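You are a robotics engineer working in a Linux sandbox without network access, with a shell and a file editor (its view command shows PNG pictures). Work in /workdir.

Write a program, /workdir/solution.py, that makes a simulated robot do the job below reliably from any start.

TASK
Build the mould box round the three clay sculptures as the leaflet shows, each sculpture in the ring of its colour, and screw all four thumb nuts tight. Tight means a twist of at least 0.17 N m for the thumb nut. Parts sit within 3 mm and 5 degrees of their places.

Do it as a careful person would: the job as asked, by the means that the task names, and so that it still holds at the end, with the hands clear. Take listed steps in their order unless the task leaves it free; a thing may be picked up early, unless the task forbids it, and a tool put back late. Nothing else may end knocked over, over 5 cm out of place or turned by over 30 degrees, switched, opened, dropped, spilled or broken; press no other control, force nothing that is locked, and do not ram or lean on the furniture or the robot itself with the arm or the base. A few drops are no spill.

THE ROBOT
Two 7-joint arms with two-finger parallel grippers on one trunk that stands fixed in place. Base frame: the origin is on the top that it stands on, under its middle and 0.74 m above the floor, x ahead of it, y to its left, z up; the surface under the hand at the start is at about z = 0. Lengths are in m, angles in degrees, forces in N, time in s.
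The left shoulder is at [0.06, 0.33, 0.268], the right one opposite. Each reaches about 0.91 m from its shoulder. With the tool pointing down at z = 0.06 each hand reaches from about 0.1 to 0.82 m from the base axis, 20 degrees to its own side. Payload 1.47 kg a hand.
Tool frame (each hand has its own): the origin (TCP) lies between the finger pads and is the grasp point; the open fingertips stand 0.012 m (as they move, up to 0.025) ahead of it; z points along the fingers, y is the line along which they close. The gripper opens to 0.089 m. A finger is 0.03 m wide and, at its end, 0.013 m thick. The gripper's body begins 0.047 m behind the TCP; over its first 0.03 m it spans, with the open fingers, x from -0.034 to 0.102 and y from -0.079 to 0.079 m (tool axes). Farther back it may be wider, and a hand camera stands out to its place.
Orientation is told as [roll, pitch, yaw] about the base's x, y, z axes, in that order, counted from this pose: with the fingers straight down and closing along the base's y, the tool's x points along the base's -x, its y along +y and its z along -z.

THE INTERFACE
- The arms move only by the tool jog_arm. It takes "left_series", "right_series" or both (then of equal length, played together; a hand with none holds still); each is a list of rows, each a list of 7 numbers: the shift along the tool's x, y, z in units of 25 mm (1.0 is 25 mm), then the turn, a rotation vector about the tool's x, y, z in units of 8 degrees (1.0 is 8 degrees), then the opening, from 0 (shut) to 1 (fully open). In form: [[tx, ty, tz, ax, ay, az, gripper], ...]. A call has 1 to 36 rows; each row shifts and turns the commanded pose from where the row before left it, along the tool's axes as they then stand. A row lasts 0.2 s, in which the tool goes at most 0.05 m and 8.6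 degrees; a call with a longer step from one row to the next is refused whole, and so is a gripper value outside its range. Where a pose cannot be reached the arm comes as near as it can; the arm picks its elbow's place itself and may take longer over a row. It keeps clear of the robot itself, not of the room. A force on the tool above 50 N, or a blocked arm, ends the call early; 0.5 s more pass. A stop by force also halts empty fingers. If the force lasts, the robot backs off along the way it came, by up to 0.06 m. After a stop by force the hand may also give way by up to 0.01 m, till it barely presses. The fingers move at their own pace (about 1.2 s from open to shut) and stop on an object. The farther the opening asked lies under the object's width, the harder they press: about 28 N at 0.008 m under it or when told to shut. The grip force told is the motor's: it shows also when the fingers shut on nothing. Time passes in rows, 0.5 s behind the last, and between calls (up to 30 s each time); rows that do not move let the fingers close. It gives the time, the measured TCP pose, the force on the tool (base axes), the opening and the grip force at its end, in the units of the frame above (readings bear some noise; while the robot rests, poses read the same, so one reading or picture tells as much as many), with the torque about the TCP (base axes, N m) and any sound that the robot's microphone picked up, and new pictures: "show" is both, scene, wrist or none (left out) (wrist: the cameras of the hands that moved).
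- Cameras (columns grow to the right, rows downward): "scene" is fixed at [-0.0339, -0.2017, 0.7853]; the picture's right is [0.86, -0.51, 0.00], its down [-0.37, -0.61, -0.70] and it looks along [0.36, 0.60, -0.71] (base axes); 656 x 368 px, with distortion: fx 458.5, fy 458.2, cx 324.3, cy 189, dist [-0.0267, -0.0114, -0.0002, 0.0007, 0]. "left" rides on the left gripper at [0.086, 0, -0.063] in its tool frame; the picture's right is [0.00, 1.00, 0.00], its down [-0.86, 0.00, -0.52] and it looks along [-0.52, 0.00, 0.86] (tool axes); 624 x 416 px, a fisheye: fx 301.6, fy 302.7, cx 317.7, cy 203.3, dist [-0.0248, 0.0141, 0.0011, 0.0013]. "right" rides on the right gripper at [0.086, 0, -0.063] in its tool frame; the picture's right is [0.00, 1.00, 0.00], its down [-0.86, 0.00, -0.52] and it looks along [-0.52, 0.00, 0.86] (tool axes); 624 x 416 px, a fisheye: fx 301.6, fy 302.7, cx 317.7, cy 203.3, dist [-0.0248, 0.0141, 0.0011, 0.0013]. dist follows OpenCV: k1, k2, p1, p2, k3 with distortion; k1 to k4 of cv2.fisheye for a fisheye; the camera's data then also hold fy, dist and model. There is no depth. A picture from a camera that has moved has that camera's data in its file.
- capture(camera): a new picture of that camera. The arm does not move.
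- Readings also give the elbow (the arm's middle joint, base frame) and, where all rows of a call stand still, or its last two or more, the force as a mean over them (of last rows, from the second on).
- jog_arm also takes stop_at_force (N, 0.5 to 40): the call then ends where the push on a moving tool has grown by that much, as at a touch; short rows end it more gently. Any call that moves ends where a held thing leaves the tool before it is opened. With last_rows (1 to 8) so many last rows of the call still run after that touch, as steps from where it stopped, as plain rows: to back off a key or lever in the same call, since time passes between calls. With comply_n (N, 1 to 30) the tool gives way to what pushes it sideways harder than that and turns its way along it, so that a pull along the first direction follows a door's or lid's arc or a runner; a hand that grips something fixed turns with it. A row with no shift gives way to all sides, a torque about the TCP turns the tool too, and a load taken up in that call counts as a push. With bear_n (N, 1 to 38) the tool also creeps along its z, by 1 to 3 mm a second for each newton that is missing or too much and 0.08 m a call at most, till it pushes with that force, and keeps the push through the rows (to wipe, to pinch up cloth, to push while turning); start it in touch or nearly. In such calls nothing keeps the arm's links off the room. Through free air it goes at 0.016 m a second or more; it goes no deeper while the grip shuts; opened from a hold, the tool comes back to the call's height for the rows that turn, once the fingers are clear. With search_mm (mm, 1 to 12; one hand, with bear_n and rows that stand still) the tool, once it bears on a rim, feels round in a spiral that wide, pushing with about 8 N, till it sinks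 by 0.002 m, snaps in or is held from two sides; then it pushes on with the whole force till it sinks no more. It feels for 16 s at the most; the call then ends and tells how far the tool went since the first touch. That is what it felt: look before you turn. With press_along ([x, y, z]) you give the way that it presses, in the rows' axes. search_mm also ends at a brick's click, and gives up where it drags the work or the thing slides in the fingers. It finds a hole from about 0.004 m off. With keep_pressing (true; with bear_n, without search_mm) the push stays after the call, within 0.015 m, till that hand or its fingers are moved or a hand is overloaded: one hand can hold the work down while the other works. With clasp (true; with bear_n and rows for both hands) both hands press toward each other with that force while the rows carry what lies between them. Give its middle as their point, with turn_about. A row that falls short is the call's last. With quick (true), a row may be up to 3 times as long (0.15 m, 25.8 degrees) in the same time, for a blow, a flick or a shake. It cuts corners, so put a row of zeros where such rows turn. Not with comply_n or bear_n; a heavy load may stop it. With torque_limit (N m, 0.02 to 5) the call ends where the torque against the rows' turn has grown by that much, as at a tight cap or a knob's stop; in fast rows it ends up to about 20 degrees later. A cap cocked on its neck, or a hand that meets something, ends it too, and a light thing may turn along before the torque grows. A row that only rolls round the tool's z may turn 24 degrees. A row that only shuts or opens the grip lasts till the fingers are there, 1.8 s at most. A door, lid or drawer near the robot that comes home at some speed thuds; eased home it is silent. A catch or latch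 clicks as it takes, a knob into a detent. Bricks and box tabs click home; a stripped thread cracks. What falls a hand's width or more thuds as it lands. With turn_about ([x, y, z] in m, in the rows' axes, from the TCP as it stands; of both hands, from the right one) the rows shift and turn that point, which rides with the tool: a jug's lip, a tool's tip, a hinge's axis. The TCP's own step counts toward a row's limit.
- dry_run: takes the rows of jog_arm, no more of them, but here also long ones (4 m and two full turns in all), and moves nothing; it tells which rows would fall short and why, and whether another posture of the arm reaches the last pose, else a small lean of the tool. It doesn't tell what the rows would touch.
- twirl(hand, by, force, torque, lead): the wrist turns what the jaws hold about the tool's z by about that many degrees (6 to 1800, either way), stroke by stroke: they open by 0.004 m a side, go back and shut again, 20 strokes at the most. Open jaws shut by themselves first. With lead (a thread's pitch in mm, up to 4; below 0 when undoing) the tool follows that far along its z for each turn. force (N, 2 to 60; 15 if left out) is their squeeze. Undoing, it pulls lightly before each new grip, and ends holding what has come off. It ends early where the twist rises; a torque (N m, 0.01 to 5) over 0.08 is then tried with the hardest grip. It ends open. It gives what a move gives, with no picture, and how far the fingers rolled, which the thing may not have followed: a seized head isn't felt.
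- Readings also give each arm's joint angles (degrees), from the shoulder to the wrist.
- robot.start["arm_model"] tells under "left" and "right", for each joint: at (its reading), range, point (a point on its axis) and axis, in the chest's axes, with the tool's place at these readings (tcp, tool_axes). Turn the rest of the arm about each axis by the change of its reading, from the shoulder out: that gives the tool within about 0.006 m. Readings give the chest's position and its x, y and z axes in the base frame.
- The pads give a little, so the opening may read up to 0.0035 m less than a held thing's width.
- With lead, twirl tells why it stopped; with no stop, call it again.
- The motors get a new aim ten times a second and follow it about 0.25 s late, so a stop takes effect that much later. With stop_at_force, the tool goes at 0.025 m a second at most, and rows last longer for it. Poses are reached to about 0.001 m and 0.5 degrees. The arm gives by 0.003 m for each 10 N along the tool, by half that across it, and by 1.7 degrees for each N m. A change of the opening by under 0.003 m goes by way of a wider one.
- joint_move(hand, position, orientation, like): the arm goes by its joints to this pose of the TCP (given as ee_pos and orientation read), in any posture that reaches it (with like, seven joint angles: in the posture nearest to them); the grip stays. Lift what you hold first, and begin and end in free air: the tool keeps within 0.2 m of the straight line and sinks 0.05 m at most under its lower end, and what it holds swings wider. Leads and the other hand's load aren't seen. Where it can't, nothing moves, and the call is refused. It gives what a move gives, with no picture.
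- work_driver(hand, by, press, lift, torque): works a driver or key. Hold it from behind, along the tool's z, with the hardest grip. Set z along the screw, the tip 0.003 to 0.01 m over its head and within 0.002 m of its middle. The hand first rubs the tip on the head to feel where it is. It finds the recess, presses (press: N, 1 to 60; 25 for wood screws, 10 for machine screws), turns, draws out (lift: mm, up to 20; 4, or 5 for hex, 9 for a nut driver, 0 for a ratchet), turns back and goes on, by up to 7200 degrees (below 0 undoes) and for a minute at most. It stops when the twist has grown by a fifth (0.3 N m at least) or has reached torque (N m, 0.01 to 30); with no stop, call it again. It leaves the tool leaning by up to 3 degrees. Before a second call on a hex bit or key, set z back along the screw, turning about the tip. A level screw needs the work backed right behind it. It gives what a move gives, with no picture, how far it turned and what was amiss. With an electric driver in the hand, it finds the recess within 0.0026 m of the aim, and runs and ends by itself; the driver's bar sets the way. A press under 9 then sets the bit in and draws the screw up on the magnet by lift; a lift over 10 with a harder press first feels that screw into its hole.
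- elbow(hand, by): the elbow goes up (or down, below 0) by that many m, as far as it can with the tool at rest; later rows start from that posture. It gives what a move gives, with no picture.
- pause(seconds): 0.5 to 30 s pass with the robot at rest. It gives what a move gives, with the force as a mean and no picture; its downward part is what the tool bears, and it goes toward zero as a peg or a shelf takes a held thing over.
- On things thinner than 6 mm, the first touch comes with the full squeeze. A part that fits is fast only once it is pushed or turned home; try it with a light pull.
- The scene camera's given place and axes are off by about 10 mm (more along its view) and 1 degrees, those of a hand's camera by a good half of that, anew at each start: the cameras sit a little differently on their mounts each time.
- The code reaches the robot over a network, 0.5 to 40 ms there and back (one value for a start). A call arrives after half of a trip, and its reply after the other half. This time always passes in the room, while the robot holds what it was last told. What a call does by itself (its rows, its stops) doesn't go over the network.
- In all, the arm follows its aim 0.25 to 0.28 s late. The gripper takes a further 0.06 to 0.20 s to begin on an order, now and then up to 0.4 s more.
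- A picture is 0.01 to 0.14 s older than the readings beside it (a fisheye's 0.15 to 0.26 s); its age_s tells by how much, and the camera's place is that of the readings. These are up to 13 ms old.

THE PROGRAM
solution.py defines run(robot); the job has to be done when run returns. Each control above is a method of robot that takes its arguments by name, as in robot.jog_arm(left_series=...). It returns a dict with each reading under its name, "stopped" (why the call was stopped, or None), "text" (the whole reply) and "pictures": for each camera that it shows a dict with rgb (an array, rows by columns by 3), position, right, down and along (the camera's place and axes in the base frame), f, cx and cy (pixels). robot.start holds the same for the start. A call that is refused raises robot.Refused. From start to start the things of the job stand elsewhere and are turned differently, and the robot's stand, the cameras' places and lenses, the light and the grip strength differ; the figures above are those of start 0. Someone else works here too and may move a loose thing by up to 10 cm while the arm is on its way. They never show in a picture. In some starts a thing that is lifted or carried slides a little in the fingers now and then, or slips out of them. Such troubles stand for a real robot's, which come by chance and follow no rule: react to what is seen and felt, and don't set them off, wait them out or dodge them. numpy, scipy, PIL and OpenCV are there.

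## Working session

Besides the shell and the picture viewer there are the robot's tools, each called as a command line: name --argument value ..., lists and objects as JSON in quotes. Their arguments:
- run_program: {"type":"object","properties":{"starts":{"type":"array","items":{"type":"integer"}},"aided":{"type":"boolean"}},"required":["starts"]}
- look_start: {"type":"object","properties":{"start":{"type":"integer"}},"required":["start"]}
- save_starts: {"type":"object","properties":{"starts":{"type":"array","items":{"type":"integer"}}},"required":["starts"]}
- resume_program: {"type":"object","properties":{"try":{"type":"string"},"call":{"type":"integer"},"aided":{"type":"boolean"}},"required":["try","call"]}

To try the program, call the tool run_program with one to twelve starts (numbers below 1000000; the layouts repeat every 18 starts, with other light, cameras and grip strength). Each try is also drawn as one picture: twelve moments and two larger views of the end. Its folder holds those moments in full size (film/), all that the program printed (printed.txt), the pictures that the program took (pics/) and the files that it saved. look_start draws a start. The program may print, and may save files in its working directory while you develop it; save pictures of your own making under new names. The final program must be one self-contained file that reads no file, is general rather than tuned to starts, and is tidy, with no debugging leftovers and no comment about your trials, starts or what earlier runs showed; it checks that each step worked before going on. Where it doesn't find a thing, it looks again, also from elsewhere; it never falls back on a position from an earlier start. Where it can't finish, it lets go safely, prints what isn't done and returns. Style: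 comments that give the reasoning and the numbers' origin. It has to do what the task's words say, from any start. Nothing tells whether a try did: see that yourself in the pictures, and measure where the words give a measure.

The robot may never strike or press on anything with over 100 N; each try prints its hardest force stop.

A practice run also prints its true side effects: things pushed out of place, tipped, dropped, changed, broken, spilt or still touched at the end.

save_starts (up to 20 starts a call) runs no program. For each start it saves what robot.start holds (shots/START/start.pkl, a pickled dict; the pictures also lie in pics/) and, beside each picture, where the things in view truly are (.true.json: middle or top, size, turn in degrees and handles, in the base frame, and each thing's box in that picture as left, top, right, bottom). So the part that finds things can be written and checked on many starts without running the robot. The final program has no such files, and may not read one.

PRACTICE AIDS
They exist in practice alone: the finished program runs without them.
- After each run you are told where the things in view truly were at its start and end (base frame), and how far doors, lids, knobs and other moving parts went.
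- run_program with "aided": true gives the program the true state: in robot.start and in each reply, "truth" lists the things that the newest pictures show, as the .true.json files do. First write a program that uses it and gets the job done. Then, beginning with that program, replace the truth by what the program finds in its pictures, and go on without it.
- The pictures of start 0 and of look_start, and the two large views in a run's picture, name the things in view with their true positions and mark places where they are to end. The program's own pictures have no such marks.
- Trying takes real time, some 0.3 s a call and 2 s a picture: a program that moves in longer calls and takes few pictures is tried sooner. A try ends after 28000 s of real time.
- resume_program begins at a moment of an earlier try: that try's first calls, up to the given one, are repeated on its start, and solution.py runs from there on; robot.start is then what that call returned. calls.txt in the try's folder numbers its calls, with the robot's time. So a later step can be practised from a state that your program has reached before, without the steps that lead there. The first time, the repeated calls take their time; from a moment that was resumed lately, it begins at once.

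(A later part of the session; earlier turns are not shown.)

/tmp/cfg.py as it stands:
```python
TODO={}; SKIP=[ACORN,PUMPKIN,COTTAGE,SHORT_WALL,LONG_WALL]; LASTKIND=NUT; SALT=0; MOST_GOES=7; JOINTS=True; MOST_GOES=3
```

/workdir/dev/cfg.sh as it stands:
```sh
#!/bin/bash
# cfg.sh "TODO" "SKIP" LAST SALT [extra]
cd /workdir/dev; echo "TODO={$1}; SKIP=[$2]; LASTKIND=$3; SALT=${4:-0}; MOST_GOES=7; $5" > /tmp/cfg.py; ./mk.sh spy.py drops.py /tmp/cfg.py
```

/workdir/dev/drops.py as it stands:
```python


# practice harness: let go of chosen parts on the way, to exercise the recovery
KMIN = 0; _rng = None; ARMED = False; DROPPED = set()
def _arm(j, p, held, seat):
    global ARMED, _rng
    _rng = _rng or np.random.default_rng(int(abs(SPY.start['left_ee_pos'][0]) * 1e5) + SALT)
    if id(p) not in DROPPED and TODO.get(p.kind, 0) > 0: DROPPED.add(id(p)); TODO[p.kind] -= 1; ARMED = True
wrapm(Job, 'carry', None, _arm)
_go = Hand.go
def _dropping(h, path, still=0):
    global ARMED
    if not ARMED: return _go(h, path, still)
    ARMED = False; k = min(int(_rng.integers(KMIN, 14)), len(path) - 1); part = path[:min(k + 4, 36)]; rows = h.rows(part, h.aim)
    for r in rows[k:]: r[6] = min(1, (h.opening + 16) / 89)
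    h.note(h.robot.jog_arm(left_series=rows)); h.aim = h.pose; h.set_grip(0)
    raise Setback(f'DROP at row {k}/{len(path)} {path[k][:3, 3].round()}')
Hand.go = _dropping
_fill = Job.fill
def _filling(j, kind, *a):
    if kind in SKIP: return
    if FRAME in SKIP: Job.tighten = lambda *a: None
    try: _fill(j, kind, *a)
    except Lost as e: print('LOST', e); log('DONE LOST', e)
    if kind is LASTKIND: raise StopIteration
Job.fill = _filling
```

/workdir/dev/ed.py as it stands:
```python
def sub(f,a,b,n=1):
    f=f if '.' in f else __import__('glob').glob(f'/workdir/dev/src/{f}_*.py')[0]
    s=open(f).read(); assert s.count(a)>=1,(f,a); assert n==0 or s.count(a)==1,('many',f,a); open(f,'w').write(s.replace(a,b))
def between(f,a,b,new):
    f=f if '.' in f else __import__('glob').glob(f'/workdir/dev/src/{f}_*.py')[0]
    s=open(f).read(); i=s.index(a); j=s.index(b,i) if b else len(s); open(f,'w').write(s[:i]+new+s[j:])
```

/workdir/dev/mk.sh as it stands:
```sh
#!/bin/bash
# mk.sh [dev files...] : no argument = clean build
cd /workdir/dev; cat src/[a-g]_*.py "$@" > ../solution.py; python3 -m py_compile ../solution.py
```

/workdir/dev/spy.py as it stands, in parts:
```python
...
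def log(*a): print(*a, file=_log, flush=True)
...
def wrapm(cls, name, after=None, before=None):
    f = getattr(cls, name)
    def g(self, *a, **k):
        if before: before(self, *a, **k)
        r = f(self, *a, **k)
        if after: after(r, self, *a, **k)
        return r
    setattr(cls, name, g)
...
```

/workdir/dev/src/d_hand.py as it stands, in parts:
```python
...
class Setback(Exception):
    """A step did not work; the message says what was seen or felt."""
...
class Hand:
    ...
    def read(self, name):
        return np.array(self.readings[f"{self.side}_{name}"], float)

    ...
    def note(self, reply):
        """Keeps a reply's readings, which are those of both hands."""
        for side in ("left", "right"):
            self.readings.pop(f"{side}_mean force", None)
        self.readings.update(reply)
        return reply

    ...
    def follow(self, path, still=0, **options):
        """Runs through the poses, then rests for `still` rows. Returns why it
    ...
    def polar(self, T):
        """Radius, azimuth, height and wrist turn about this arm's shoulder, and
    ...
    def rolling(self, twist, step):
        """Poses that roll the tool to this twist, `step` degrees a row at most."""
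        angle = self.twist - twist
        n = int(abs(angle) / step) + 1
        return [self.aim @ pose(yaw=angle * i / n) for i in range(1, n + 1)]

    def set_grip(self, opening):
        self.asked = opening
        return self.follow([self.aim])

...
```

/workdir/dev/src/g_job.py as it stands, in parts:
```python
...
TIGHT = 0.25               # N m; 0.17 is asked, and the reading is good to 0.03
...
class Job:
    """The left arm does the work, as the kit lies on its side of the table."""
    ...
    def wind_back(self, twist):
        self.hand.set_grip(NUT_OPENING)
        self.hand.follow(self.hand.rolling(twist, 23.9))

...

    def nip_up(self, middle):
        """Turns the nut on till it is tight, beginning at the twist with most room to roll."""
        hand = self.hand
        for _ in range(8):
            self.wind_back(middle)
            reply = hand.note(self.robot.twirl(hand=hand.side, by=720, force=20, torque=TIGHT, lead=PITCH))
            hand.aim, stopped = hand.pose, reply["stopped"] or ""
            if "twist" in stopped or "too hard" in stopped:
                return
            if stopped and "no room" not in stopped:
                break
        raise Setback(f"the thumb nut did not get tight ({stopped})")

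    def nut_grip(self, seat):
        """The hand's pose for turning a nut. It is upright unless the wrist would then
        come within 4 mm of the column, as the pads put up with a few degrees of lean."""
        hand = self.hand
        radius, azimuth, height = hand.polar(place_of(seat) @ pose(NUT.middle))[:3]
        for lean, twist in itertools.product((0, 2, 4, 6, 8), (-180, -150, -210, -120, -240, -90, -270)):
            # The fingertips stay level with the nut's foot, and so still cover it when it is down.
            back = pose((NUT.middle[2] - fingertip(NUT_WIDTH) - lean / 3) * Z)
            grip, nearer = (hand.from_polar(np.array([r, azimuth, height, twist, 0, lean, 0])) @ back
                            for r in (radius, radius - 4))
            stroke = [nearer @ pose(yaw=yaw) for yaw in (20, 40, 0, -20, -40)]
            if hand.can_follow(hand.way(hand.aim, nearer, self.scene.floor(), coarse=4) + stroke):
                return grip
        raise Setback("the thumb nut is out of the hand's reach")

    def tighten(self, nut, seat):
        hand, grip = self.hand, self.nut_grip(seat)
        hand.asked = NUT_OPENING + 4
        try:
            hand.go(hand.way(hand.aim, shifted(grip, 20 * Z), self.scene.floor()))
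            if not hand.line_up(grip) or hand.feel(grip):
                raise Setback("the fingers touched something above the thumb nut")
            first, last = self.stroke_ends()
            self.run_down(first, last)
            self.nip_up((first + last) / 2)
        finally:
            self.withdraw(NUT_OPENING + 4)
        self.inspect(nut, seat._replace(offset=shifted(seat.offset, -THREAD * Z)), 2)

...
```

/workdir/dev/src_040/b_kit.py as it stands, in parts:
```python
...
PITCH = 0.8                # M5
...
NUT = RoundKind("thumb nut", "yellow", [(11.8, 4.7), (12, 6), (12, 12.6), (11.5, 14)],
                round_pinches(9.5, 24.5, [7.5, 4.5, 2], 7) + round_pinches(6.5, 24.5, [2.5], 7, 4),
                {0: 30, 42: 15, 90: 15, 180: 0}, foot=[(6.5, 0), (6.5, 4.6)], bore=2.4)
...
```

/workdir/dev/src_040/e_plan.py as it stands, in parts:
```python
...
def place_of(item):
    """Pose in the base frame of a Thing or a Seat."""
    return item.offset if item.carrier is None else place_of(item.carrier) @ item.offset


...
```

```bash
cd /workdir; tail -32 runs/047_start110/log.txt | cut -c1-200; grep -ln "torque_limit\|twirl" dev/*.py | head -20; grep -l "HOLD\|TEST\|retight" runs/*/log.txt runs/*/printed.txt | head
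```

```text
  #225 344s jog_a L1 p[205.9 364.1 127.9] o[ 0.1 -0.1 43.4] F[ 0.  -0.1  0.1] T0.02 w36.2 J [37, -103, -48, 177, -49, 105, -102]  
  #226 347s jog_a L12 p[205.9 364.3 128.3] o[  0.    0.1 -31.3] F[0.2 0.  0.2] T-0.02 w36.2 J [25, -92, -41, 178, -41, 94, 172]  
  #227 348s jog_a L1 p[205.9 364.2 128.3] o[ -0.1   0.1 -31.3] F[ 0.1 -0.3  0. ] T0.03 w24.5 J [25, -92, -41, 178, -41, 94, 172]  
  #228 355s jog_a L29 torque=0.12 p[205.9 364.1 127.7] o[ 0.1 -0.1 43.5] F[-1.1  0.4  0.1] T-0.02 w23.9 J [37, -104, -48, 177, -49, 106, -102]  
  #229 356s jog_a L1 p[206.  364.  128.8] o[ 0.1 -0.1 43.5] F[ 0.   0.1 -1.2] T-0.02 w36.0 J [38, -104, -48, 177, -49, 106, -102]  
  #230 359s jog_a L12 p[207.1 363.8 128.2] o[  0.    0.  -31.4] F[0.8 0.1 1.2] T-0.04 w36.0 J [23, -91, -39, 179, -39, 92, 170]  
  #231 360s jog_a L1 p[206.9 363.4 128.2] o[ -0.1   0.  -31.4] F[-0.8 -1.4  0.3] T0.05 w24.3 J [23, -91, -39, 179, -39, 92, 171]  
  #232 362s jog_a L29 torque=0.12 p[206.1 363.6 127.9] o[ -0.2   0.  -57.7] F[ 0.9 -0.5 -0.3] T-0.09 w24.1 J [28, -95, -43, 178, -43, 96, 149] STOP row 4 : the torque grew by the amount asked 
  #233 363s jog_a L1 p[206.1 363.6 127.9] o[ -0.2   0.  -57.1] F[-0.2 -0.1 -0.1] T0.0 w35.8 J [28, -94, -43, 178, -43, 96, 149]  
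  #234 364s jog_a L5 p[206.3 363.5 127.7] o[   0.1   -0.1 -174.5] F[ 0.8 -0.1 -0.8] T-0.01 w35.8 J [37, -104, -49, 177, -49, 106, 40]  
  #235 381s twirl hand=left by=720 force=20 torque=0.25 lead=0.8 p[206.4 364.3 127.1] o[ -0.1   0.  174.8] F[-0.  -0.   0.1] T0.04 w36.7 J [32, -99, -46, 178, -47, 101, 25] STOP the twist at the wrist
  #236 382s jog_a L1 p[206.4 364.3 127.1] o[ -0.1   0.  174.8] F[0.  0.  0.1] T-0.03 w36.0 J [32, -99, -46, 178, -47, 101, 25]  
  #237 383s jog_a L1 p[206.2 364.4 127. ] o[  -0.1    0.  -174.3] F[ 0.2 -0.3 -0.3] T0.02 w36.0 J [30, -98, -45, 178, -45, 99, 35]  
  #238 384s jog_a L1 p[206.2 364.5 127.1] o[  -0.1    0.  -174.3] F[0.  0.1 0.7] T0.0 w24.9 J [30, -98, -45, 178, -45, 99, 34]  
  #239 385s jog_a L2 p[206.1 364.5 127.1] o[  -0.1    0.1 -174.3] F[-0.2  0.5  1.3] T0.0 w24.9 J [30, -98, -45, 178, -45, 99, 34]  
  #240 389s jog_a L2 p[206.1 364.5 127. ] o[  -0.1    0.1 -175.4] F[-0.6 -0.9 -0.1] T-0.04 w24.4 J [30, -98, -45, 178, -46, 99, 34]  
  #241 394s jog_a L2 p[206.1 364.5 127.1] o[  -0.2    0.2 -176. ] F[ 0.1  0.6 -0.1] T-0.04 w24.4 J [30, -98, -45, 178, -46, 99, 33]  
  #242 398s jog_a L2 p[206.1 364.5 127.1] o[  -0.2    0.1 -176.8] F[0.1 0.2 0. ] T-0.02 w24.4 J [31, -98, -45, 178, -46, 100, 32]  
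  #243 402s jog_a L2 p[206.3 364.5 127.1] o[  -0.3    0.1 -177.5] F[1.5 0.3 0. ] T0.06 w24.1 J [31, -98, -45, 178, -46, 100, 32]  
  #244 406s jog_a L2 p[206.1 364.6 127.1] o[  -0.3    0.1 -178.3] F[-0.5  0.7 -1.3] T0.0 w24.1 J [31, -98, -45, 178, -46, 100, 31]  
  #245 410s jog_a L2 p[206.1 364.7 127.1] o[  -0.2    0.  -179.1] F[ 1.   0.7 -1. ] T0.03 w24.1 J [31, -98, -46, 178, -46, 100, 30]  
  #246 414s jog_a L2 p[206.2 364.5 127.1] o[ -0.3   0.  180. ] F[-2.4  1.7  0.9] T0.04 w24.1 J [31, -98, -46, 178, -46, 100, 30]  
  #247 418s jog_a L2 p[206.4 364.4 127.1] o[ -0.3  -0.1 179.4] F[ 0.6  1.  -0.6] T0.1 w24.1 J [32, -98, -46, 178, -46, 100, 29]  
HOLD [(-187.6, -0.03), (-188.7, -0.09), (-189.3, -0.05), (-190.1, -0.04), (-190.9, 0.04), (-191.8, 0.04), (-192.5, 0.01), (-193.3, -0.02), (-193.8, 0.02)]
  #248 423s jog_a L1 p[206.4 364.4 127.1] o[ -0.3  -0.1 179.4] F[-0.3  0.  -0. ] T0.01 w39.7 J [32, -98, -46, 178, -46, 100, 29]  
  #249 424s jog_a L3 p[206.9 364.3 160.4] o[ -0.3  -0.1 179.3] F[ 0.3 -0.6 -0.1] T-0.01 w39.7 J [37, -96, -38, 172, -40, 102, 32]  
  #251 426s jog_a L4 p[206.9 364.4 160.2] o[ -0.3  -0.1 179.4] F[0.1 0.  0.1] T-0.03 w39.7 J [37, -96, -39, 172, -40, 102, 32]  
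  #252 capture
  #254 428s jog_a L7 p[207.8 434.2 159.3] o[ -0.3  -0.1 179.4] F[-0.6 -0.2  0. ] T-0.02 w39.7 J [28, -97, -47, 168, -49, 106, 18]  
  #255 capture
refit True 0.92/1376 base [265.7 435.2  57. ] yaw -97.1 tilt 0.0 | err [-0.3  0.2  0. ] yaw -97.0 tilt 0
confirm True 0.56/142 off [-0.4  0.1 -0.5] thumb nut [204.5 364.2 109. ] yaw -37.1 tilt 0.0
dev/e3.py
dev/e5.py
dev/e7.py
dev/fin2.py
dev/sol_040.py
runs/047_start110/log.txt
runs/047_start113/log.txt
```

```bash
cd /workdir; grep -h "twirl" runs/0[012]*/log.txt | cut -c1-290 | head -40
```

```text
  #201 412s twirl hand=left by=1800 force=20 torque=0.25 lead=1.0 p[352.9 391.8 128. ] o[ -0.2   0.7 169.9] F[ 0.1 -0.1  0.3] T[-0.01 -0.01  0.01] w13.8 g28.1 STOP the grip shut on nothing {'hardest press of base, trunk or arm so far': '59 N', 'stops so far': 2, 'fingers rolled': 190.0, 's
  #235 476s twirl hand=left by=1800 force=20 torque=0.25 lead=1.0 p[274.1 599.2 125.5] o[   0.1   -0.2 -150. ] F[ 0.1  0.  -0.1] T[ 0.01 -0.01  0.02] w0.0 g22.8 STOP the grip shut on nothing {'heard': 'thud', 'hardest press of base, trunk or arm so far': '59 N', 'stops so far': 2, 'fingers
  #224 489s twirl hand=left by=1800 force=20 torque=0.25 lead=1.0 p[383.9 356.3 132.9] o[  0.6  -0.2 -25.5] F[ 0.1 -0.7 -0.2] T[ 0.    0.04 -0.02] w37.2 g0.1  {'stops so far': 1, 'fingers rolled': 1110.0, 'strokes': 7}
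  #225 557s twirl hand=left by=1800 force=20 torque=0.25 lead=1.0 p[383.3 356.6 131.1] o[  0.6  -0.9 -25.7] F[ 0.4 -0.6 -0.2] T[-0.04  0.    0.02] w35.9 g0.0  {'stops so far': 1, 'fingers rolled': 900.0, 'strokes': 6}
  #226 582s twirl hand=left by=1800 force=20 torque=0.25 lead=1.0 p[383.1 357.3 130.3] o[-0.4 -1.  44.1] F[ 0.1 -0.   0.1] T[-0.01  0.    0.01] w36.9 g0.1 STOP the twist at the wrist rose to the torque asked for {'stops so far': 1, 'fingers rolled': 128.0, 'strokes': 3}
  #220 487s twirl hand=left by=1800 force=20 torque=0.25 lead=1.0 p[355.  358.5 130.9] o[  0.7   0.3 -17.2] F[-0.   0.1  0.1] T[-0.01 -0.02  0.01] w37.6 g0.1  {'fingers rolled': 1090.0, 'strokes': 7}
  #221 549s twirl hand=left by=1800 force=20 torque=0.25 lead=1.0 p[355.5 358.6 127.5] o[  0.3   0.  -17.5] F[-0. -0.  0.] T[ 0.01  0.03 -0.02] w37.6 g0.0  {'fingers rolled': 900.0, 'strokes': 6}
  #222 583s twirl hand=left by=1800 force=20 torque=0.25 lead=1.0 p[354.9 358.6 127.3] o[ -0.2  -0.8 116.8] F[ 0.  -0.1  0.2] T[0.   0.01 0.01] w37.9 g0.0 STOP the twist at the wrist rose to the torque asked for {'fingers rolled': 184.0, 'strokes': 4}
  #237 666s twirl hand=left by=1800 force=20 torque=0.25 lead=1.0 p[374.9 512.8 132. ] o[ 0.3 -0.1 12.5] F[0.1 0.1 0. ] T[ 0.01 -0.03  0.02] w37.2 g0.0  {'fingers rolled': 1090.0, 'strokes': 7}
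  #238 726s twirl hand=left by=1800 force=20 torque=0.25 lead=1.0 p[374.9 512.9 129.6] o[ 0.  -0.5 11.8] F[-0.2  0.  -0. ] T[-0.01  0.   -0.01] w35.8 g0.0  {'fingers rolled': 900.0, 'strokes': 6}
  #239 764s twirl hand=left by=1800 force=20 torque=0.25 lead=1.0 p[375.2 512.9 128.6] o[-0.1 -0.3 97.4] F[ 0.1  0.1 -0.1] T[ 0.03 -0.01  0.01] w36.7 g0.0 STOP it turns too hard, or the strokes slip, at about 0.21 N m {'fingers rolled': 235.0, 'strokes': 4}
  #256 853s twirl hand=left by=1800 force=20 torque=0.25 lead=1.0 p[271.1 526.3 129.7] o[-0.6 -0.2 22.5] F[-0.  -0.1 -0.2] T[0.02 0.03 0.  ] w35.5 g0.0  {'fingers rolled': 1110.0, 'strokes': 7}
  #257 912s twirl hand=left by=1800 force=20 torque=0.25 lead=1.0 p[271.6 526.1 127.3] o[-0.2  0.1 22. ] F[-0.2  0.1  0. ] T[-0.02  0.01 -0.02] w35.5 g0.0  {'fingers rolled': 900.0, 'strokes': 6}
  #258 938s twirl hand=left by=1800 force=20 torque=0.25 lead=1.0 p[271.4 527.1 127.3] o[ 0.2 -0.2 81.1] F[-0.1 -0.1  0. ] T[ 0.02 -0.04  0.  ] w36.0 g0.1 STOP the twist at the wrist rose to the torque asked for {'fingers rolled': 156.0, 'strokes': 3}
  #273 1023s twirl hand=left by=1800 force=20 torque=0.25 lead=1.0 p[250.2 371.6 130.2] o[  0.5   0.1 -27.5] F[-0.1 -0.  -0.1] T[-0.01 -0.02  0.03] w37.0 g0.2  {'fingers rolled': 1130.0, 'strokes': 7}
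  #274 1083s twirl hand=left by=1800 force=20 torque=0.25 lead=1.0 p[250.2 371.7 127.4] o[  0.3  -0.4 -17.5] F[-0.2 -0.3 -0.1] T[ 0.   -0.04  0.  ] w37.0 g0.1  {'fingers rolled': 890.0, 'strokes': 6}
  #275 1106s twirl hand=left by=1800 force=20 torque=0.25 lead=1.0 p[250.2 371.8 127.6] o[ -0.1   0.4 169.4] F[-0.1  0.1 -0. ] T[ 0.01 -0.01  0.02] w35.6 g0.0 STOP the twist at the wrist rose to the torque asked for {'fingers rolled': 48.0, 'strokes': 2}
  #67 598s twirl hand=left by=360 force=20 torque=0.25 lead=0.8 p[345.4 324.2 155.6] o[ -14.5   10.1 -154.3] F[-0.1 -0.2 -0. ] T[-0.02  0.01  0.02] w0.0 g22.8 STOP the jaws are shut, and hold nothing {'fingers rolled': 0.0, 'strokes': 0}
undo after twirl
  #819 1570s twirl hand=left by=1080 force=20 torque=0.25 lead=0.8 p[354.6 275.3 127.2] o[ 0.1  0.  56.5] F[ 0.1  0.  -0.1] T0.02 w36.1 STOP the twist at the wrist rose to the torque asked for {'fingers rolled': 2.0, 'strokes': 2}
  #899 1724s twirl hand=left by=1080 force=20 torque=0.25 lead=0.8 p[270.1 335.7 127.3] o[ 0.2 -0.2 70.3] F[ 0.1  0.  -0. ] T0.0 w35.5 STOP the twist at the wrist rose to the torque asked for {'fingers rolled': 1.0, 'strokes': 2}
  #956 1845s twirl hand=left by=1080 force=20 torque=0.25 lead=0.8 p[359.9 461.8 127. ] o[ 0.2  0.  43.6] F[0.1 0.2 0. ] T-0.01 w35.6 STOP the twist at the wrist rose to the torque asked for {'fingers rolled': 11.0, 'strokes': 2}
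  #436 684s twirl hand=left by=1080 force=20 torque=0.25 lead=0.8 p[374.7 -35.3 127.5] o[  0.2  -0.4 145. ] F[0.1 0.  0. ] T0.01 w36.8 STOP the twist at the wrist rose to the torque asked for {'fingers rolled': 483.0, 'strokes': 5}
  #527 839s twirl hand=left by=1080 force=20 torque=0.25 lead=0.8 p[389.5 121.2 127.7] o[ 0.2 -0.4 43.2] F[-0.1  0.  -0. ] T-0.02 w37.4 STOP the twist at the wrist rose to the torque asked for {'fingers rolled': 22.0, 'strokes': 2}
  #600 974s twirl hand=left by=1080 force=20 torque=0.25 lead=0.8 p[272.1 -26.4 127.6] o[ 0.   0.1 25. ] F[0.1 0.1 0.1] T-0.02 w37.9 STOP the twist at the wrist rose to the torque asked for {'fingers rolled': 10.0, 'strokes': 2}
  #699 1136s twirl hand=left by=1080 force=20 torque=0.25 lead=0.8 p[285.1 129.4 129.5] o[ 0.2 -0.3 52.3] F[-0.1 -0.1  0. ] T0.01 w36.0 STOP the twist at the wrist rose to the torque asked for {'fingers rolled': 1.0, 'strokes': 2}
  #447 745s twirl hand=left by=1080 force=20 torque=0.25 lead=0.8 p[345.1 347.6 127.3] o[-0.3  0.7 73.4] F[-0.1 -0.1  0.1] T0.0 w35.6  {'fingers rolled': 1080.0, 'strokes': 7}
  #448 780s twirl hand=left by=1080 force=20 torque=0.25 lead=0.8 p[344.7 348.  127.4] o[  0.1   1.  143.5] F[ 0.   0.  -0.1] T-0.01 w35.6 STOP the twist at the wrist rose to the torque asked for {'fingers rolled': 272.0, 'strokes': 5}
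  #580 993s twirl hand=left by=1080 force=20 torque=0.25 lead=0.8 p[334.5 503.  127.6] o[ -0.2   0.  119.3] F[ 0. -0.  0.] T-0.01 w36.0 STOP the twist at the wrist rose to the torque asked for {'fingers rolled': 10.0, 'strokes': 2}
  #676 1148s twirl hand=left by=1080 force=20 torque=0.25 lead=0.8 p[230.8 495.  127.7] o[ 0.  -0.1 91.7] F[0.  0.1 0.2] T-0.01 w35.5 STOP the twist at the wrist rose to the torque asked for {'fingers rolled': 1.0, 'strokes': 2}
  #764 1300s twirl hand=left by=1080 force=20 torque=0.25 lead=0.8 p[241.9 339.6 128.1] o[ -0.1  -0.1 -57.9] F[0.1 0.  0.1] T0.01 w36.6 STOP the twist at the wrist rose to the torque asked for {'fingers rolled': 10.0, 'strokes': 2}
  #434 661s twirl hand=left by=1080 force=20 torque=0.25 lead=0.8 p[331.  332.2 127.7] o[  0.   -0.2 100.2] F[ 0.2 -0.1  0. ] T0.02 w36.7 STOP the twist at the wrist rose to the torque asked for {'fingers rolled': 1.0, 'strokes': 2}
  #508 794s twirl hand=left by=1080 force=20 torque=0.25 lead=0.8 p[343.8 488.8 127.1] o[  0.1   0.1 109.1] F[0.2 0.  0. ] T0.0 w35.6 STOP the twist at the wrist rose to the torque asked for {'fingers rolled': 10.0, 'strokes': 2}
  #580 923s twirl hand=left by=1080 force=20 torque=0.25 lead=0.8 p[239.4 497.7 127.5] o[  0.   -0.2 119.9] F[-0.2  0.   0. ] T0.0 w36.8 STOP the twist at the wrist rose to the torque asked for {'fingers rolled': 21.0, 'strokes': 2}
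  #700 1123s twirl hand=left by=1080 force=20 torque=0.25 lead=0.8 p[225.4 341.8 127.2] o[-0.1 -0.3 76.6] F[0.2 0.1 0.2] T0.01 w36.7 STOP the twist at the wrist rose to the torque asked for {'fingers rolled': 1.0, 'strokes': 2}
  #454 745s twirl hand=left by=1080 force=20 torque=0.25 lead=0.8 p[317.9 364.9 127.2] o[0.2 0.  6. ] F[ 0.  -0.   0.2] T-0.03 w36.9  {'fingers rolled': 1080.0, 'strokes': 7}
  #455 791s twirl hand=left by=1080 force=20 torque=0.25 lead=0.8 p[318.2 365.3 127.2] o[ 0.  -0.2 50.7] F[-0.   0.1 -0. ] T0.02 w36.0 STOP the twist at the wrist rose to the torque asked for {'fingers rolled': 532.0, 'strokes': 5}
  #530 924s twirl hand=left by=1080 force=20 torque=0.25 lead=0.8 p[321.9 520.1 128.6] o[ -0.1   0.  123.2] F[ 0.   0.2 -0.1] T-0.04 w36.1 STOP the twist at the wrist rose to the torque asked for {'fingers rolled': 1.0, 'strokes': 2}
  #609 1071s twirl hand=left by=1080 force=20 torque=0.25 lead=0.8 p[220.2 522.2 127.3] o[  0.    0.1 -12.1] F[ 0.2 -0.1  0.1] T0.0 w36.7 STOP the twist at the wrist rose to the torque asked for {'fingers rolled': 2.0, 'strokes': 2}
  #687 1223s twirl hand=left by=1080 force=20 torque=0.25 lead=0.8 p[213.4 366.2 127.5] o[  -0.1    0.  -121.6] F[0. 0. 0.] T-0.03 w36.0 STOP the twist at the wrist rose to the torque asked for {'fingers rolled': 1.0, 'strokes': 2}
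```

```bash
cd /workdir; grep -n -B6 -A14 "undo after" dev/e3.py dev/e5.py | cut -c1-220 | head -60; f=$(grep -l "undo after twirl" runs/*/log.txt); echo $f; for g in $f; do grep -A40 "undo after twirl" $g | cut -c1-170 | head -50; done
```

```text
dev/e5.py-28-    jog([[0, 0, 0, 0, 0, 0, O], [0] * 7])
dev/e5.py-29-    for i in range(12):
dev/e5.py-30-        r = jog(roll(-3, 0) + [[0] * 7] * 1)
dev/e5.py-31-    show_truth(robot.capture(camera='left')['truth'], 'thumb nut', 'mould box base')
dev/e5.py-32-    L.note(robot.twirl(hand='left', by=360, force=20, torque=0.25, lead=0.8))
dev/e5.py-33-    jog([[0] * 7])
dev/e5.py:34:    log('undo after twirl')
dev/e5.py-35-    for i in range(8):
dev/e5.py-36-        r = jog(roll(-2, 0) + [[0] * 7] * 1)
runs/012_start4/log.txt
undo after twirl
  #69 600s jog_a L2 p[345.2 324.4 155.4] o[ -13.9   10.5 -152.3] F[-0.2 -0.1 -1.1] T[-0.03  0.    0.  ] w0.0 g23.1  
  #70 600s jog_a L2 p[345.2 324.1 156.2] o[ -13.8   11.3 -150.4] F[ 0.2 -1.  -0.7] T[ 0.   -0.03  0.  ] w0.0 g22.8  
  #71 601s jog_a L2 p[345.7 324.2 156.1] o[ -13.2   11.7 -148.5] F[-0.3 -0.2 -0.1] T[-0.02 -0.04 -0.02] w0.0 g23.0  
  #72 602s jog_a L2 p[345.6 323.1 155.8] o[ -13.    12.1 -146.7] F[-0.1  0.2  0.5] T[-0.02 -0.01  0.  ] w0.0 g23.0  
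  #73 603s jog_a L2 p[345.6 322.9 155.6] o[ -12.6   12.6 -144.6] F[-0.2  0.8  0.9] T[-0.03  0.03  0.03] w0.0 g23.0  
  #74 604s jog_a L2 p[345.5 324.  156.1] o[ -12.    12.9 -142.4] F[-1.5 -0.3  0.4] T[ 0.01  0.   -0.02] w0.0 g22.8  
  #75 605s jog_a L2 p[345.3 324.  154.7] o[ -11.8   13.4 -140.6] F[-0.5 -0.4  0. ] T[-0.01  0.    0.  ] w0.0 g22.5  
  #76 606s jog_a L2 p[345.1 323.8 155.4] o[ -11.1   13.6 -138.6] F[ 0.   0.6 -0.4] T[-0.03  0.05  0.01] w0.0 g22.9  
```

```bash
cd /workdir; grep -l "torque=0.2 " runs/*/log.txt; grep -h -B3 -A3 "torque=0.2 " runs/*/log.txt | grep -v "capture\|refit\|confirm" | cut -c1-300 | head -40; grep -l "undo\|retest\|check" runs/*/log.txt runs/*/printed.txt 2>/dev/null | head
```

```text
runs/031_start61/log.txt
runs/031_start64/log.txt
runs/031_start67/log.txt
  #716 1216s jog_a L2 stop_a=7.0 p[265.1 513.8 130.8] o[  -0.1    0.  -138.3] F[-0.1 -0.2  0. ] T0.0 w40.3  
     miss [ 0.2  0.3 -0.6] [ 0.1  0.1 -0.1]
SECOND PASS
  #717 1229s twirl hand=left by=90 force=20 torque=0.2 lead=0.8 p[265.2 513.9 130.6] o[   0.     0.  -158.9] F[0.2 0.1 0.1] T0.01 w37.7 STOP the twist at the wrist rose to the torque asked for {'fingers rolled': 20.0, 'strokes': 2}
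  #718 1230s jog_a L1 p[265.2 513.9 130.6] o[   0.     0.  -158.9] F[-0.  -0.4  0.1] T0.01 w40.2  
  #719 1231s jog_a L3 p[265.1 513.7 156.6] o[   0.     0.1 -158.9] F[ 0.5 -0.5  0.3] T0.0 w40.2  
  #721 1233s jog_a L5 p[250.4 358.  151.2] o[   0.     0.1 -171.2] F[ 0.4  0.  -1.1] T-0.03 w40.2  
--
  #726 1239s jog_a L2 stop_a=7.0 p[250.3 358.4 131.6] o[   0.1    0.1 -171.1] F[-0.8  0.  -1. ] T0.03 w40.2  
     miss [0.3 0.1 0.2] [-0.1 -0.1  0.5]
SECOND PASS
  #727 1255s twirl hand=left by=90 force=20 torque=0.2 lead=0.8 p[249.3 358.6 131.4] o[ -0.1  -0.1 153.7] F[-0.1  0.  -0. ] T0.0 w37.2 STOP the twist at the wrist rose to the torque asked for {'fingers rolled': 59.0, 'strokes': 2}
  #728 1256s jog_a L1 p[249.3 358.6 131.3] o[ -0.1  -0.1 153.7] F[ 0.1 -0.1 -0.2] T0.01 w40.5  
  #729 1257s jog_a L3 p[249.9 359.1 157.1] o[ -0.1  -0.1 153.7] F[ 0.1  0.4 -0.6] T0.0 w40.5  
  #731 1259s jog_a L5 p[354.2 348.  152.3] o[   0.1    0.  -176.4] F[ 0.1  0.7 -0.3] T0.01 w40.5  
--
  #733 1261s jog_a L2 stop_a=7.0 p[353.1 348.3 131.3] o[   0.1    0.  -176.5] F[ 0.9 -0.4  0.3] T0.01 w40.5  
     miss [-0.4 -0.  -0.1] [-0.1 -0.  -0. ]
SECOND PASS
  #734 1274s twirl hand=left by=90 force=20 torque=0.2 lead=0.8 p[353.3 348.4 131.1] o[ -0.1   0.  156.7] F[-0. -0.  0.] T-0.02 w38.2 STOP the twist at the wrist rose to the torque asked for {'fingers rolled': 21.0, 'strokes': 2}
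  #735 1276s jog_a L1 p[353.3 348.4 131. ] o[ -0.1   0.  156.7] F[-0.1 -0.1  0.1] T0.0 w40.0  
  #736 1277s jog_a L3 p[353.4 348.5 156.3] o[ -0.1   0.  156.7] F[-0.6 -0.2  0.3] T0.01 w40.0  
  #738 1279s jog_a L8 p[368.3 503.6 150.1] o[  -0.2   -0.1 -150.6] F[0.  0.4 0.8] T0.02 w40.0  
--
  #740 1282s jog_a L2 stop_a=7.0 p[367.4 503.6 132. ] o[  -0.2    0.  -150.7] F[-0.1 -1.7 -0.4] T-0.01 w40.0  
     miss [-1.   0.   0.6] [ 0.2  0.1 -0.1]
SECOND PASS
  #741 1294s twirl hand=left by=90 force=20 torque=0.2 lead=0.8 p[367.8 503.4 131.8] o[  -0.2    0.  -163.3] F[-0.1 -0.  -0. ] T0.03 w37.1 STOP the twist at the wrist rose to the torque asked for {'fingers rolled': 10.0, 'strokes': 2}
  #742 1295s jog_a L1 p[367.8 503.4 131.8] o[  -0.2    0.  -163.3] F[-0.1  0.1 -0.3] T0.02 w40.3  
  #743 1296s jog_a L3 p[368.8 503.  156.7] o[  -0.2    0.1 -163.3] F[ 0.5 -0.3 -0.1] T-0.01 w40.3  
PLAN funnel cost 0.3 goal [ 269.  -20.   75. -160.    0.    0.    0.] [ 224.   13.  145. -184.    0.    0.    0.]
--
  #684 1104s jog_a L2 stop_a=7.0 p[251.3 492.4 132. ] o[  -0.2    0.1 -139.5] F[0.5 0.1 0.1] T0.02 w40.0  
     miss [ 0.1 -0.9  0.6] [0.2 0.1 0. ]
SECOND PASS
  #685 1116s twirl hand=left by=90 force=20 torque=0.2 lead=0.8 p[251.  493.  131.9] o[  -0.1    0.1 -141.9] F[-0.  -0.1  0.2] T0.01 w37.3 STOP the twist at the wrist rose to the torque asked for {'fingers rolled': 1.0, 'strokes': 2}
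  #686 1117s jog_a L1 p[251.  492.9 131.8] o[  -0.1    0.1 -141.9] F[-0.1 -0.   0.2] T0.02 w39.5  
  #687 1118s jog_a L3 p[252.  493.2 157.5] o[  -0.1    0.1 -141.9] F[ 0.2 -0.8 -0.3] T-0.01 w39.5  
  #689 1120s jog_a L6 p[264.2 337.2 150.7] o[  -0.3   -0.2 -177.7] F[0.5 0.2 0.2] T0.0 w39.5  
--
runs/012_start4/log.txt
```

```bash
cd /workdir/dev; cat > e7.py <<'E'
from ed import *
between('g','''    def nip_up(self, middle):''','''    def nut_grip(self, seat):''','''    def nip_up(self, first, last):
        """Turns the nut on till it is tight. Left to itself, twirl would work its way out of
        the range between these twists, so it gets one stroke at a time from the middle."""
        hand, stroke, stopped = self.hand, max((first - last) / 2 - 15, 30), ""
        for _ in range(int(1500 / stroke)):
            self.wind_back((first + last) / 2)
            reply = hand.note(self.robot.twirl(hand=hand.side, by=stroke, force=20, torque=TIGHT, lead=PITCH))
            hand.aim, stopped = hand.pose, reply["stopped"] or ""
            if "twist" in stopped or "too hard" in stopped:
                return
            if stopped:
                break
        raise Setback(f"the thumb nut did not get tight ({stopped})")

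''')
sub('g','self.nip_up((first + last) / 2)','self.nip_up(first, last)')
E
python3 e7.py; cat > x8.py <<'E'

_f = Job.fill
def _f2(j, kind, carrier, places, lead):
    if kind is NUT: places = [min(places, key=lambda T: j.hand.polar(place_of(carrier) @ T)[0])]
    return _f(j, kind, carrier, places, lead)
Job.fill = _f2
wrapm(Job, 'nut_grip', lambda r, j, s: log('NUTGRIP', j.hand.polar(r).round()))
def true_yaw(j):
    t = j.robot.r.capture(camera='left').get('truth') or []
    t = [(x['yaw'], x['centre'][2]) for x in t if x['name'] == 'thumb nut' and x['centre'][2] > 0.1], [x['yaw'] for x in t if 'base' in x['name']]
    return t
_wb = Job.wind_back; NIP = False
def _wb2(j, tw):
    _wb(j, tw)
    if NIP: log('YAW', true_yaw(j))
Job.wind_back = _wb2
def _measure(r, j, first, last):
    h = j.hand; middle = (first + last) / 2
    for limit in (0.12, 0.16, 0.19, 0.22, 0.25, 0.29, 0.34):
        j.wind_back(middle); h.set_grip(0); t0 = h.twist
        s = h.follow(h.rolling(t0 - 45, 2.0), torque_limit=limit)
        log('HOLD', limit, round(t0 - h.polar(h.pose)[3], 1), h.read('wrist_torque')[2], (s or '')[:60], h.readings.get('heard'))
    j.wind_back(middle)
wrapm(Job, 'nip_up', _measure, lambda *a: globals().update(NIP=True))
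def _end(*a): raise StopIteration
wrapm(Job, 'tighten', _end)
E
./cfg.sh "" "ACORN,PUMPKIN,COTTAGE,SHORT_WALL,LONG_WALL" NUT 0 "JOINTS=True; MOST_GOES=3"; ./mk.sh spy.py drops.py /tmp/cfg.py x8.py
```

```text
(no output)
```

run_program --starts '[113,110,103]' --aided true

```text
start 113: the program ran to its end; ended at 640 s after 400 calls; force stops 0; side effects: none; picture: runs/048_start113/film.png
truly, at the start (base frame, m): mould box base middle [0.252, 0.437, 0.057], turned -105.0 degrees; clay cottage middle [0.137, 0.259, 0.028], turned -84.0 degrees; clay pumpkin middle [0.152, 0.192, 0.017], turned -91.0 degrees; clay acorn middle [0.075, 0.194, 0.019], turned -102.0 degrees; corner post middle [0.407, 0.277, 0.048], turned -86.0 degrees; corner post middle [0.411, 0.225, 0.048], turned -86.0 degrees; corner post middle [0.414, 0.173, 0.048], turned -86.0 degrees; corner post middle [0.418, 0.122, 0.048], turned -86.0 degrees; short wall middle [0.125, 0.672, 0.045], turned -73.0 degrees; short wall middle [0.165, 0.684, 0.045], turned -73.0 degrees; long wall middle [0.205, 0.696, 0.045], turned -73.0 degrees; long wall middle [0.246, 0.709, 0.045], turned -73.0 degrees; clamp frame middle [0.434, 0.708, 0.018], turned -57.0 degrees; pouring funnel middle [0.281, 0.225, 0.039], turned -86.0 degrees; depth pin middle [0.286, 0.145, 0.031], turned -86.0 degrees; thumb nut middle [0.344, 0.279, 0.015], turned -86.0 degrees
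truly, at the end (base frame, m): mould box base middle [0.25, 0.435, 0.057], turned -105.0 degrees; clay cottage middle [0.137, 0.259, 0.028], turned -84.0 degrees; clay pumpkin middle [0.152, 0.192, 0.017], turned -91.0 degrees; clay acorn middle [0.075, 0.194, 0.019], turned -102.0 degrees; corner post middle [0.221, 0.524, 0.054], turned -105.0 degrees; corner post middle [0.321, 0.496, 0.054], turned 165.0 degrees; corner post middle [0.18, 0.374, 0.054], turned -15.0 degrees; corner post middle [0.28, 0.346, 0.054], turned 75.0 degrees; short wall middle [0.125, 0.672, 0.045], turned -73.0 degrees; short wall middle [0.165, 0.684, 0.045], turned -73.0 degrees; long wall middle [0.205, 0.696, 0.045], turned -73.0 degrees; long wall middle [0.246, 0.709, 0.045], turned -73.0 degrees; clamp frame middle [0.251, 0.434, 0.098], turned -105.0 degrees; pouring funnel middle [0.272, 0.228, 0.039], turned -85.0 degrees; depth pin middle [0.279, 0.148, 0.031], turned -85.0 degrees; thumb nut middle [0.335, 0.282, 0.015], turned -85.0 degrees
thumb nut: the grip on the thumb nut is 0 mm wide
thumb nut: the thumb nut did not get tight (the arm has no room for the strokes)
thumb nut: the thumb nut did not get tight (the arm has no room for the strokes)
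LOST the thumb nut could not be fitted
test over

start 110: the program ran to its end; ended at 449 s after 283 calls; force stops 0; side effects: none; picture: runs/048_start110/film.png
truly, at the start (base frame, m): mould box base middle [0.267, 0.436, 0.057], turned -97.0 degrees; clay cottage middle [0.166, 0.279, 0.028], turned -82.0 degrees; clay pumpkin middle [0.117, 0.193, 0.017], turned -116.0 degrees; clay acorn middle [0.146, 0.133, 0.019], turned -104.0 degrees; corner post middle [0.403, 0.281, 0.048], turned -84.0 degrees; corner post middle [0.409, 0.23, 0.048], turned -84.0 degrees; corner post middle [0.415, 0.178, 0.048], turned -84.0 degrees; corner post middle [0.421, 0.126, 0.048], turned -84.0 degrees; short wall middle [0.187, 0.649, 0.045], turned -88.0 degrees; short wall middle [0.228, 0.65, 0.045], turned -88.0 degrees; long wall middle [0.27, 0.652, 0.045], turned -88.0 degrees; long wall middle [0.312, 0.653, 0.045], turned -88.0 degrees; clamp frame middle [0.467, 0.68, 0.018], turned -104.0 degrees; pouring funnel middle [0.279, 0.224, 0.039], turned -84.0 degrees; depth pin middle [0.288, 0.145, 0.031], turned -84.0 degrees; thumb nut middle [0.34, 0.28, 0.015], turned -84.0 degrees
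truly, at the end (base frame, m): mould box base middle [0.265, 0.433, 0.057], turned -98.0 degrees; clay cottage middle [0.166, 0.279, 0.028], turned -82.0 degrees; clay pumpkin middle [0.117, 0.193, 0.017], turned -116.0 degrees; clay acorn middle [0.146, 0.133, 0.019], turned -104.0 degrees; corner post middle [0.224, 0.517, 0.054], turned -98.0 degrees; corner post middle [0.203, 0.363, 0.054], turned -8.0 degrees; corner post middle [0.306, 0.349, 0.054], turned 82.0 degrees; short wall middle [0.187, 0.649, 0.045], turned -88.0 degrees; short wall middle [0.228, 0.65, 0.045], turned -88.0 degrees; long wall middle [0.27, 0.652, 0.045], turned -88.0 degrees; clamp frame middle [0.265, 0.433, 0.098], turned -97.0 degrees; pouring funnel middle [0.279, 0.224, 0.039], turned -84.0 degrees; depth pin middle [0.288, 0.145, 0.031], turned -84.0 degrees; thumb nut middle [0.34, 0.28, 0.015], turned -84.0 degrees; thumb nut middle [0.203, 0.363, 0.109], turned -135.0 degrees; thumb nut middle [0.352, 0.169, 0.015], turned -84.0 degrees
test over

start 103: the program ran to its end; ended at 455 s after 286 calls; force stops 0; side effects: none; picture: runs/048_start103/film.png
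truly, at the start (base frame, m): mould box base middle [0.329, 0.046, 0.057], turned -94.0 degrees; clay cottage middle [0.12, -0.134, 0.028], turned -90.0 degrees; clay pumpkin middle [0.199, -0.084, 0.017], turned -116.0 degrees; clay acorn middle [0.206, -0.156, 0.019], turned -83.0 degrees; corner post middle [0.451, -0.131, 0.048], turned -97.0 degrees; corner post middle [0.444, -0.183, 0.048], turned -97.0 degrees; corner post middle [0.438, -0.234, 0.048], turned -97.0 degrees; corner post middle [0.431, -0.286, 0.048], turned -97.0 degrees; short wall middle [0.177, 0.3, 0.045], turned -89.0 degrees; short wall middle [0.219, 0.3, 0.045], turned -89.0 degrees; long wall middle [0.261, 0.301, 0.045], turned -89.0 degrees; long wall middle [0.303, 0.301, 0.045], turned -89.0 degrees; clamp frame middle [0.434, 0.298, 0.018], turned -92.0 degrees; pouring funnel middle [0.316, -0.157, 0.039], turned -97.0 degrees; depth pin middle [0.306, -0.237, 0.031], turned -97.0 degrees; thumb nut middle [0.389, -0.117, 0.015], turned -97.0 degrees
truly, at the end (base frame, m): mould box base middle [0.328, 0.047, 0.057], turned -94.0 degrees; clay cottage middle [0.12, -0.134, 0.028], turned -90.0 degrees; clay pumpkin middle [0.199, -0.084, 0.017], turned -116.0 degrees; clay acorn middle [0.206, -0.156, 0.019], turned -83.0 degrees; corner post middle [0.27, -0.026, 0.054], turned -4.0 degrees; corner post middle [0.282, 0.129, 0.054], turned -95.0 degrees; corner post middle [0.386, 0.121, 0.054], turned 176.0 degrees; corner post middle [0.374, -0.034, 0.054], turned 86.0 degrees; short wall middle [0.177, 0.3, 0.045], turned -89.0 degrees; short wall middle [0.219, 0.3, 0.045], turned -89.0 degrees; long wall middle [0.261, 0.301, 0.045], turned -89.0 degrees; long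 wall middle [0.303, 0.301, 0.045], turned -89.0 degrees; clamp frame middle [0.327, 0.048, 0.098], turned -94.0 degrees; pouring funnel middle [0.316, -0.157, 0.039], turned -97.0 degrees; depth pin middle [0.306, -0.237, 0.031], turned -97.0 degrees; thumb nut middle [0.282, 0.129, 0.109], turned 169.0 degrees
test over
```

```bash
cd /workdir; for s in 113 110 103; do echo == $s; grep "NUTGRIP\|SETBACK\|HOLD\|YAW\|stroke ends\|twirl\|0.12 .*L16.*grew\|Error" runs/048_start$s/log.txt | sed 's/ J \[.*\] / /' | cut -c1-270; done
```

```text
== 113
SETBACK the grip on the thumb nut is 0 mm wide
NUTGRIP [ 131.   20.  133. -180.   -0.    4.    0.]
stroke ends [-105.0, -255.0]
YAW ([], [-105.0])
  #261 385s twirl hand=left by=60.0 force=20 torque=0.25 lead=0.8 p[182.2 374.2 130. ] o[ -3.6  -1.8 -99.7] F[ 0.4  0.3 -0.2] T0.0 w37.2  {'fingers rolled': 60.0, 'strokes': 2}
YAW ([], [-105.0])
  #264 408s twirl hand=left by=60.0 force=20 torque=0.25 lead=0.8 p[183.1 375.1 130.2] o[  -3.2   -1.4 -100.2] F[-0.  -0.1  0. ] T0.02 w37.6  {'fingers rolled': 60.0, 'strokes': 2}
YAW ([], [-105.0])
  #267 431s twirl hand=left by=60.0 force=20 torque=0.25 lead=0.8 p[182.5 375.  131.5] o[ -3.1  -1.4 -99.8] F[ 0.2  0.2 -0.2] T0.03 w36.0  {'fingers rolled': 60.0, 'strokes': 2}
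YAW ([], [-105.0])
  #270 466s twirl hand=left by=60.0 force=20 torque=0.25 lead=0.8 p[182.4 374.6 130.3] o[  -1.4   -2.9 -150. ] F[0.  0.7 0.4] T0.01 w24.6 STOP the arm has no room for the strokes {'fingers rolled': 54.0, 'strokes': 4}
SETBACK the thumb nut did not get tight (the arm has no room for the strokes)
NUTGRIP [ 130.   20.  133. -180.    0.    4.    0.]
stroke ends [-105.0, -255.0]
YAW ([], [-105.0])
YAW ([], [-105.0])
YAW ([], [-105.0])
YAW ([], [-105.0])
YAW ([], [-105.0])
YAW ([], [-105.0])
YAW ([], [-105.0])
YAW ([], [-105.0])
YAW ([], [-105.0])
YAW ([], [-105.0])
YAW ([], [-106.0])
  #363 570s twirl hand=left by=60.0 force=20 torque=0.25 lead=0.8 p[180.3 373.8 128.8] o[  3.   -2.2 139.7] F[-0.8  0.4 -0.3] T-0.01 w37.2  {'fingers rolled': 60.0, 'strokes': 1}
YAW ([], [-105.0])
  #366 579s twirl hand=left by=60.0 force=20 torque=0.25 lead=0.8 p[179.5 374.5 128.7] o[  2.7  -2.3 140.1] F[ 0.3  0.4 -0.6] T0.02 w37.3  {'fingers rolled': 60.0, 'strokes': 1}
YAW ([], [-106.0])
  #369 596s twirl hand=left by=60.0 force=20 torque=0.25 lead=0.8 p[179.5 374.5 128.1] o[  2.2  -2.5 138.1] F[ 0.6  0.3 -0.2] T0.01 w37.4  {'fingers rolled': 60.0, 'strokes': 2}
YAW ([], [-106.0])
  #372 606s twirl hand=left by=60.0 force=20 torque=0.25 lead=0.8 p[178.8 374.7 128.7] o[  1.8  -2.3 140.3] F[ 0.3  0.5 -0.4] T-0.05 w37.6  {'fingers rolled': 60.0, 'strokes': 1}
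YAW ([], [-106.0])
  #375 625s twirl hand=left by=60.0 force=20 torque=0.25 lead=0.8 p[179.2 374.9 128. ] o[  1.6  -1.9 136.4] F[-0.9  0.5  0.1] T-0.02 w36.7  {'fingers rolled': 60.0, 'strokes': 2}
YAW ([], [-105.0])
  #378 637s twirl hand=left by=60.0 force=20 torque=0.25 lead=0.8 p[179.2 373.9 127.8] o[  -0.6   -2.3 -179.5] F[ 0.5 -0.1  0.9] T-0.06 w24.4 STOP the arm has no room for the strokes {'fingers rolled': 27.0, 'strokes': 1}
SETBACK the thumb nut did not get tight (the arm has no room for the strokes)
== 110
NUTGRIP [ 150.   12.  131. -180.    0.    0.    0.]
stroke ends [-30.0, -330.0]
YAW ([], [-96.0])
  #236 404s twirl hand=left by=135.0 force=20 torque=0.25 lead=0.8 p[205.  361.9 127.4] o[  0.   -0.3 128. ] F[0.  0.  0.1] T-0.02 w37.8 STOP the twist at the wrist rose to the torque asked for {'fingers rolled': 66.0, 'strokes': 2}
YAW ([], [-97.0])
HOLD 0.12 -0.0 -0.06 stopped in row 2 (left hand): the torque grew by the amount  None
YAW ([], [-97.0])
HOLD 0.16 1.7 -0.03 stopped in row 3 (left hand): the torque grew by the amount  None
YAW ([], [-97.0])
HOLD 0.19 1.4 0.08 stopped in row 3 (left hand): the torque grew by the amount  None
YAW ([], [-97.0])
HOLD 0.22 2.0 0.02 stopped in row 3 (left hand): the torque grew by the amount  None
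YAW ([], [-97.0])
HOLD 0.25 2.2 0.16 stopped in row 3 (left hand): the torque grew by the amount  None
YAW ([], [-97.0])
HOLD 0.29 41.4 0.04 stopped in row 23 (left hand): the torque grew by the amount None
YAW ([], [-98.0])
HOLD 0.34 6.5 -0.01 stopped in row 4 (left hand): the torque grew by the amount  None
YAW ([], [-98.0])
== 103
NUTGRIP [ 301.  -42.  131. -180.    0.    0.    0.]
stroke ends [-30.0, -330.0]
YAW ([], [-94.0])
  #227 359s twirl hand=left by=135.0 force=20 torque=0.25 lead=0.8 p[282.2 127.6 127.2] o[-0.1 -0.1  2.8] F[-0.1 -0.  -0.1] T0.03 w36.8  {'fingers rolled': 135.0, 'strokes': 2}
YAW ([], [-94.0])
  #230 370s twirl hand=left by=135.0 force=20 torque=0.25 lead=0.8 p[282.  127.6 127.3] o[ 0.2 -0.1  2.8] F[ 0.1  0.2 -0.1] T-0.01 w36.9  {'fingers rolled': 135.0, 'strokes': 2}
YAW ([], [-94.0])
  #233 382s twirl hand=left by=135.0 force=20 torque=0.25 lead=0.8 p[281.8 127.7 127.3] o[ 0.1 -0.3  2.6] F[ 0.2 -0.   0. ] T0.02 w37.6  {'fingers rolled': 135.0, 'strokes': 2}
YAW ([], [-94.0])
  #236 397s twirl hand=left by=135.0 force=20 torque=0.25 lead=0.8 p[281.8 127.6 127.2] o[ -0.2   0.  123.9] F[-0.  -0.   0.2] T0.0 w38.1 STOP the twist at the wrist rose to the torque asked for {'fingers rolled': 11.0, 'strokes': 2}
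YAW ([], [-94.0])
HOLD 0.12 11.0 -0.15 stopped in row 7 (left hand): the torque grew by the amount  None
YAW ([], [-94.0])
HOLD 0.16 23.0 -0.05 stopped in row 14 (left hand): the torque grew by the amount None
YAW ([], [-94.0])
HOLD 0.19 44.5 0.1  None
YAW ([], [-94.0])
HOLD 0.22 7.2 -0.14 stopped in row 5 (left hand): the torque grew by the amount  None
YAW ([], [-94.0])
HOLD 0.25 44.5 0.18  None
YAW ([], [-94.0])
HOLD 0.29 7.0 -0.06 stopped in row 5 (left hand): the torque grew by the amount  None
YAW ([], [-94.0])
HOLD 0.34 7.8 0.1 stopped in row 5 (left hand): the torque grew by the amount  None
YAW ([], [-94.0])
```

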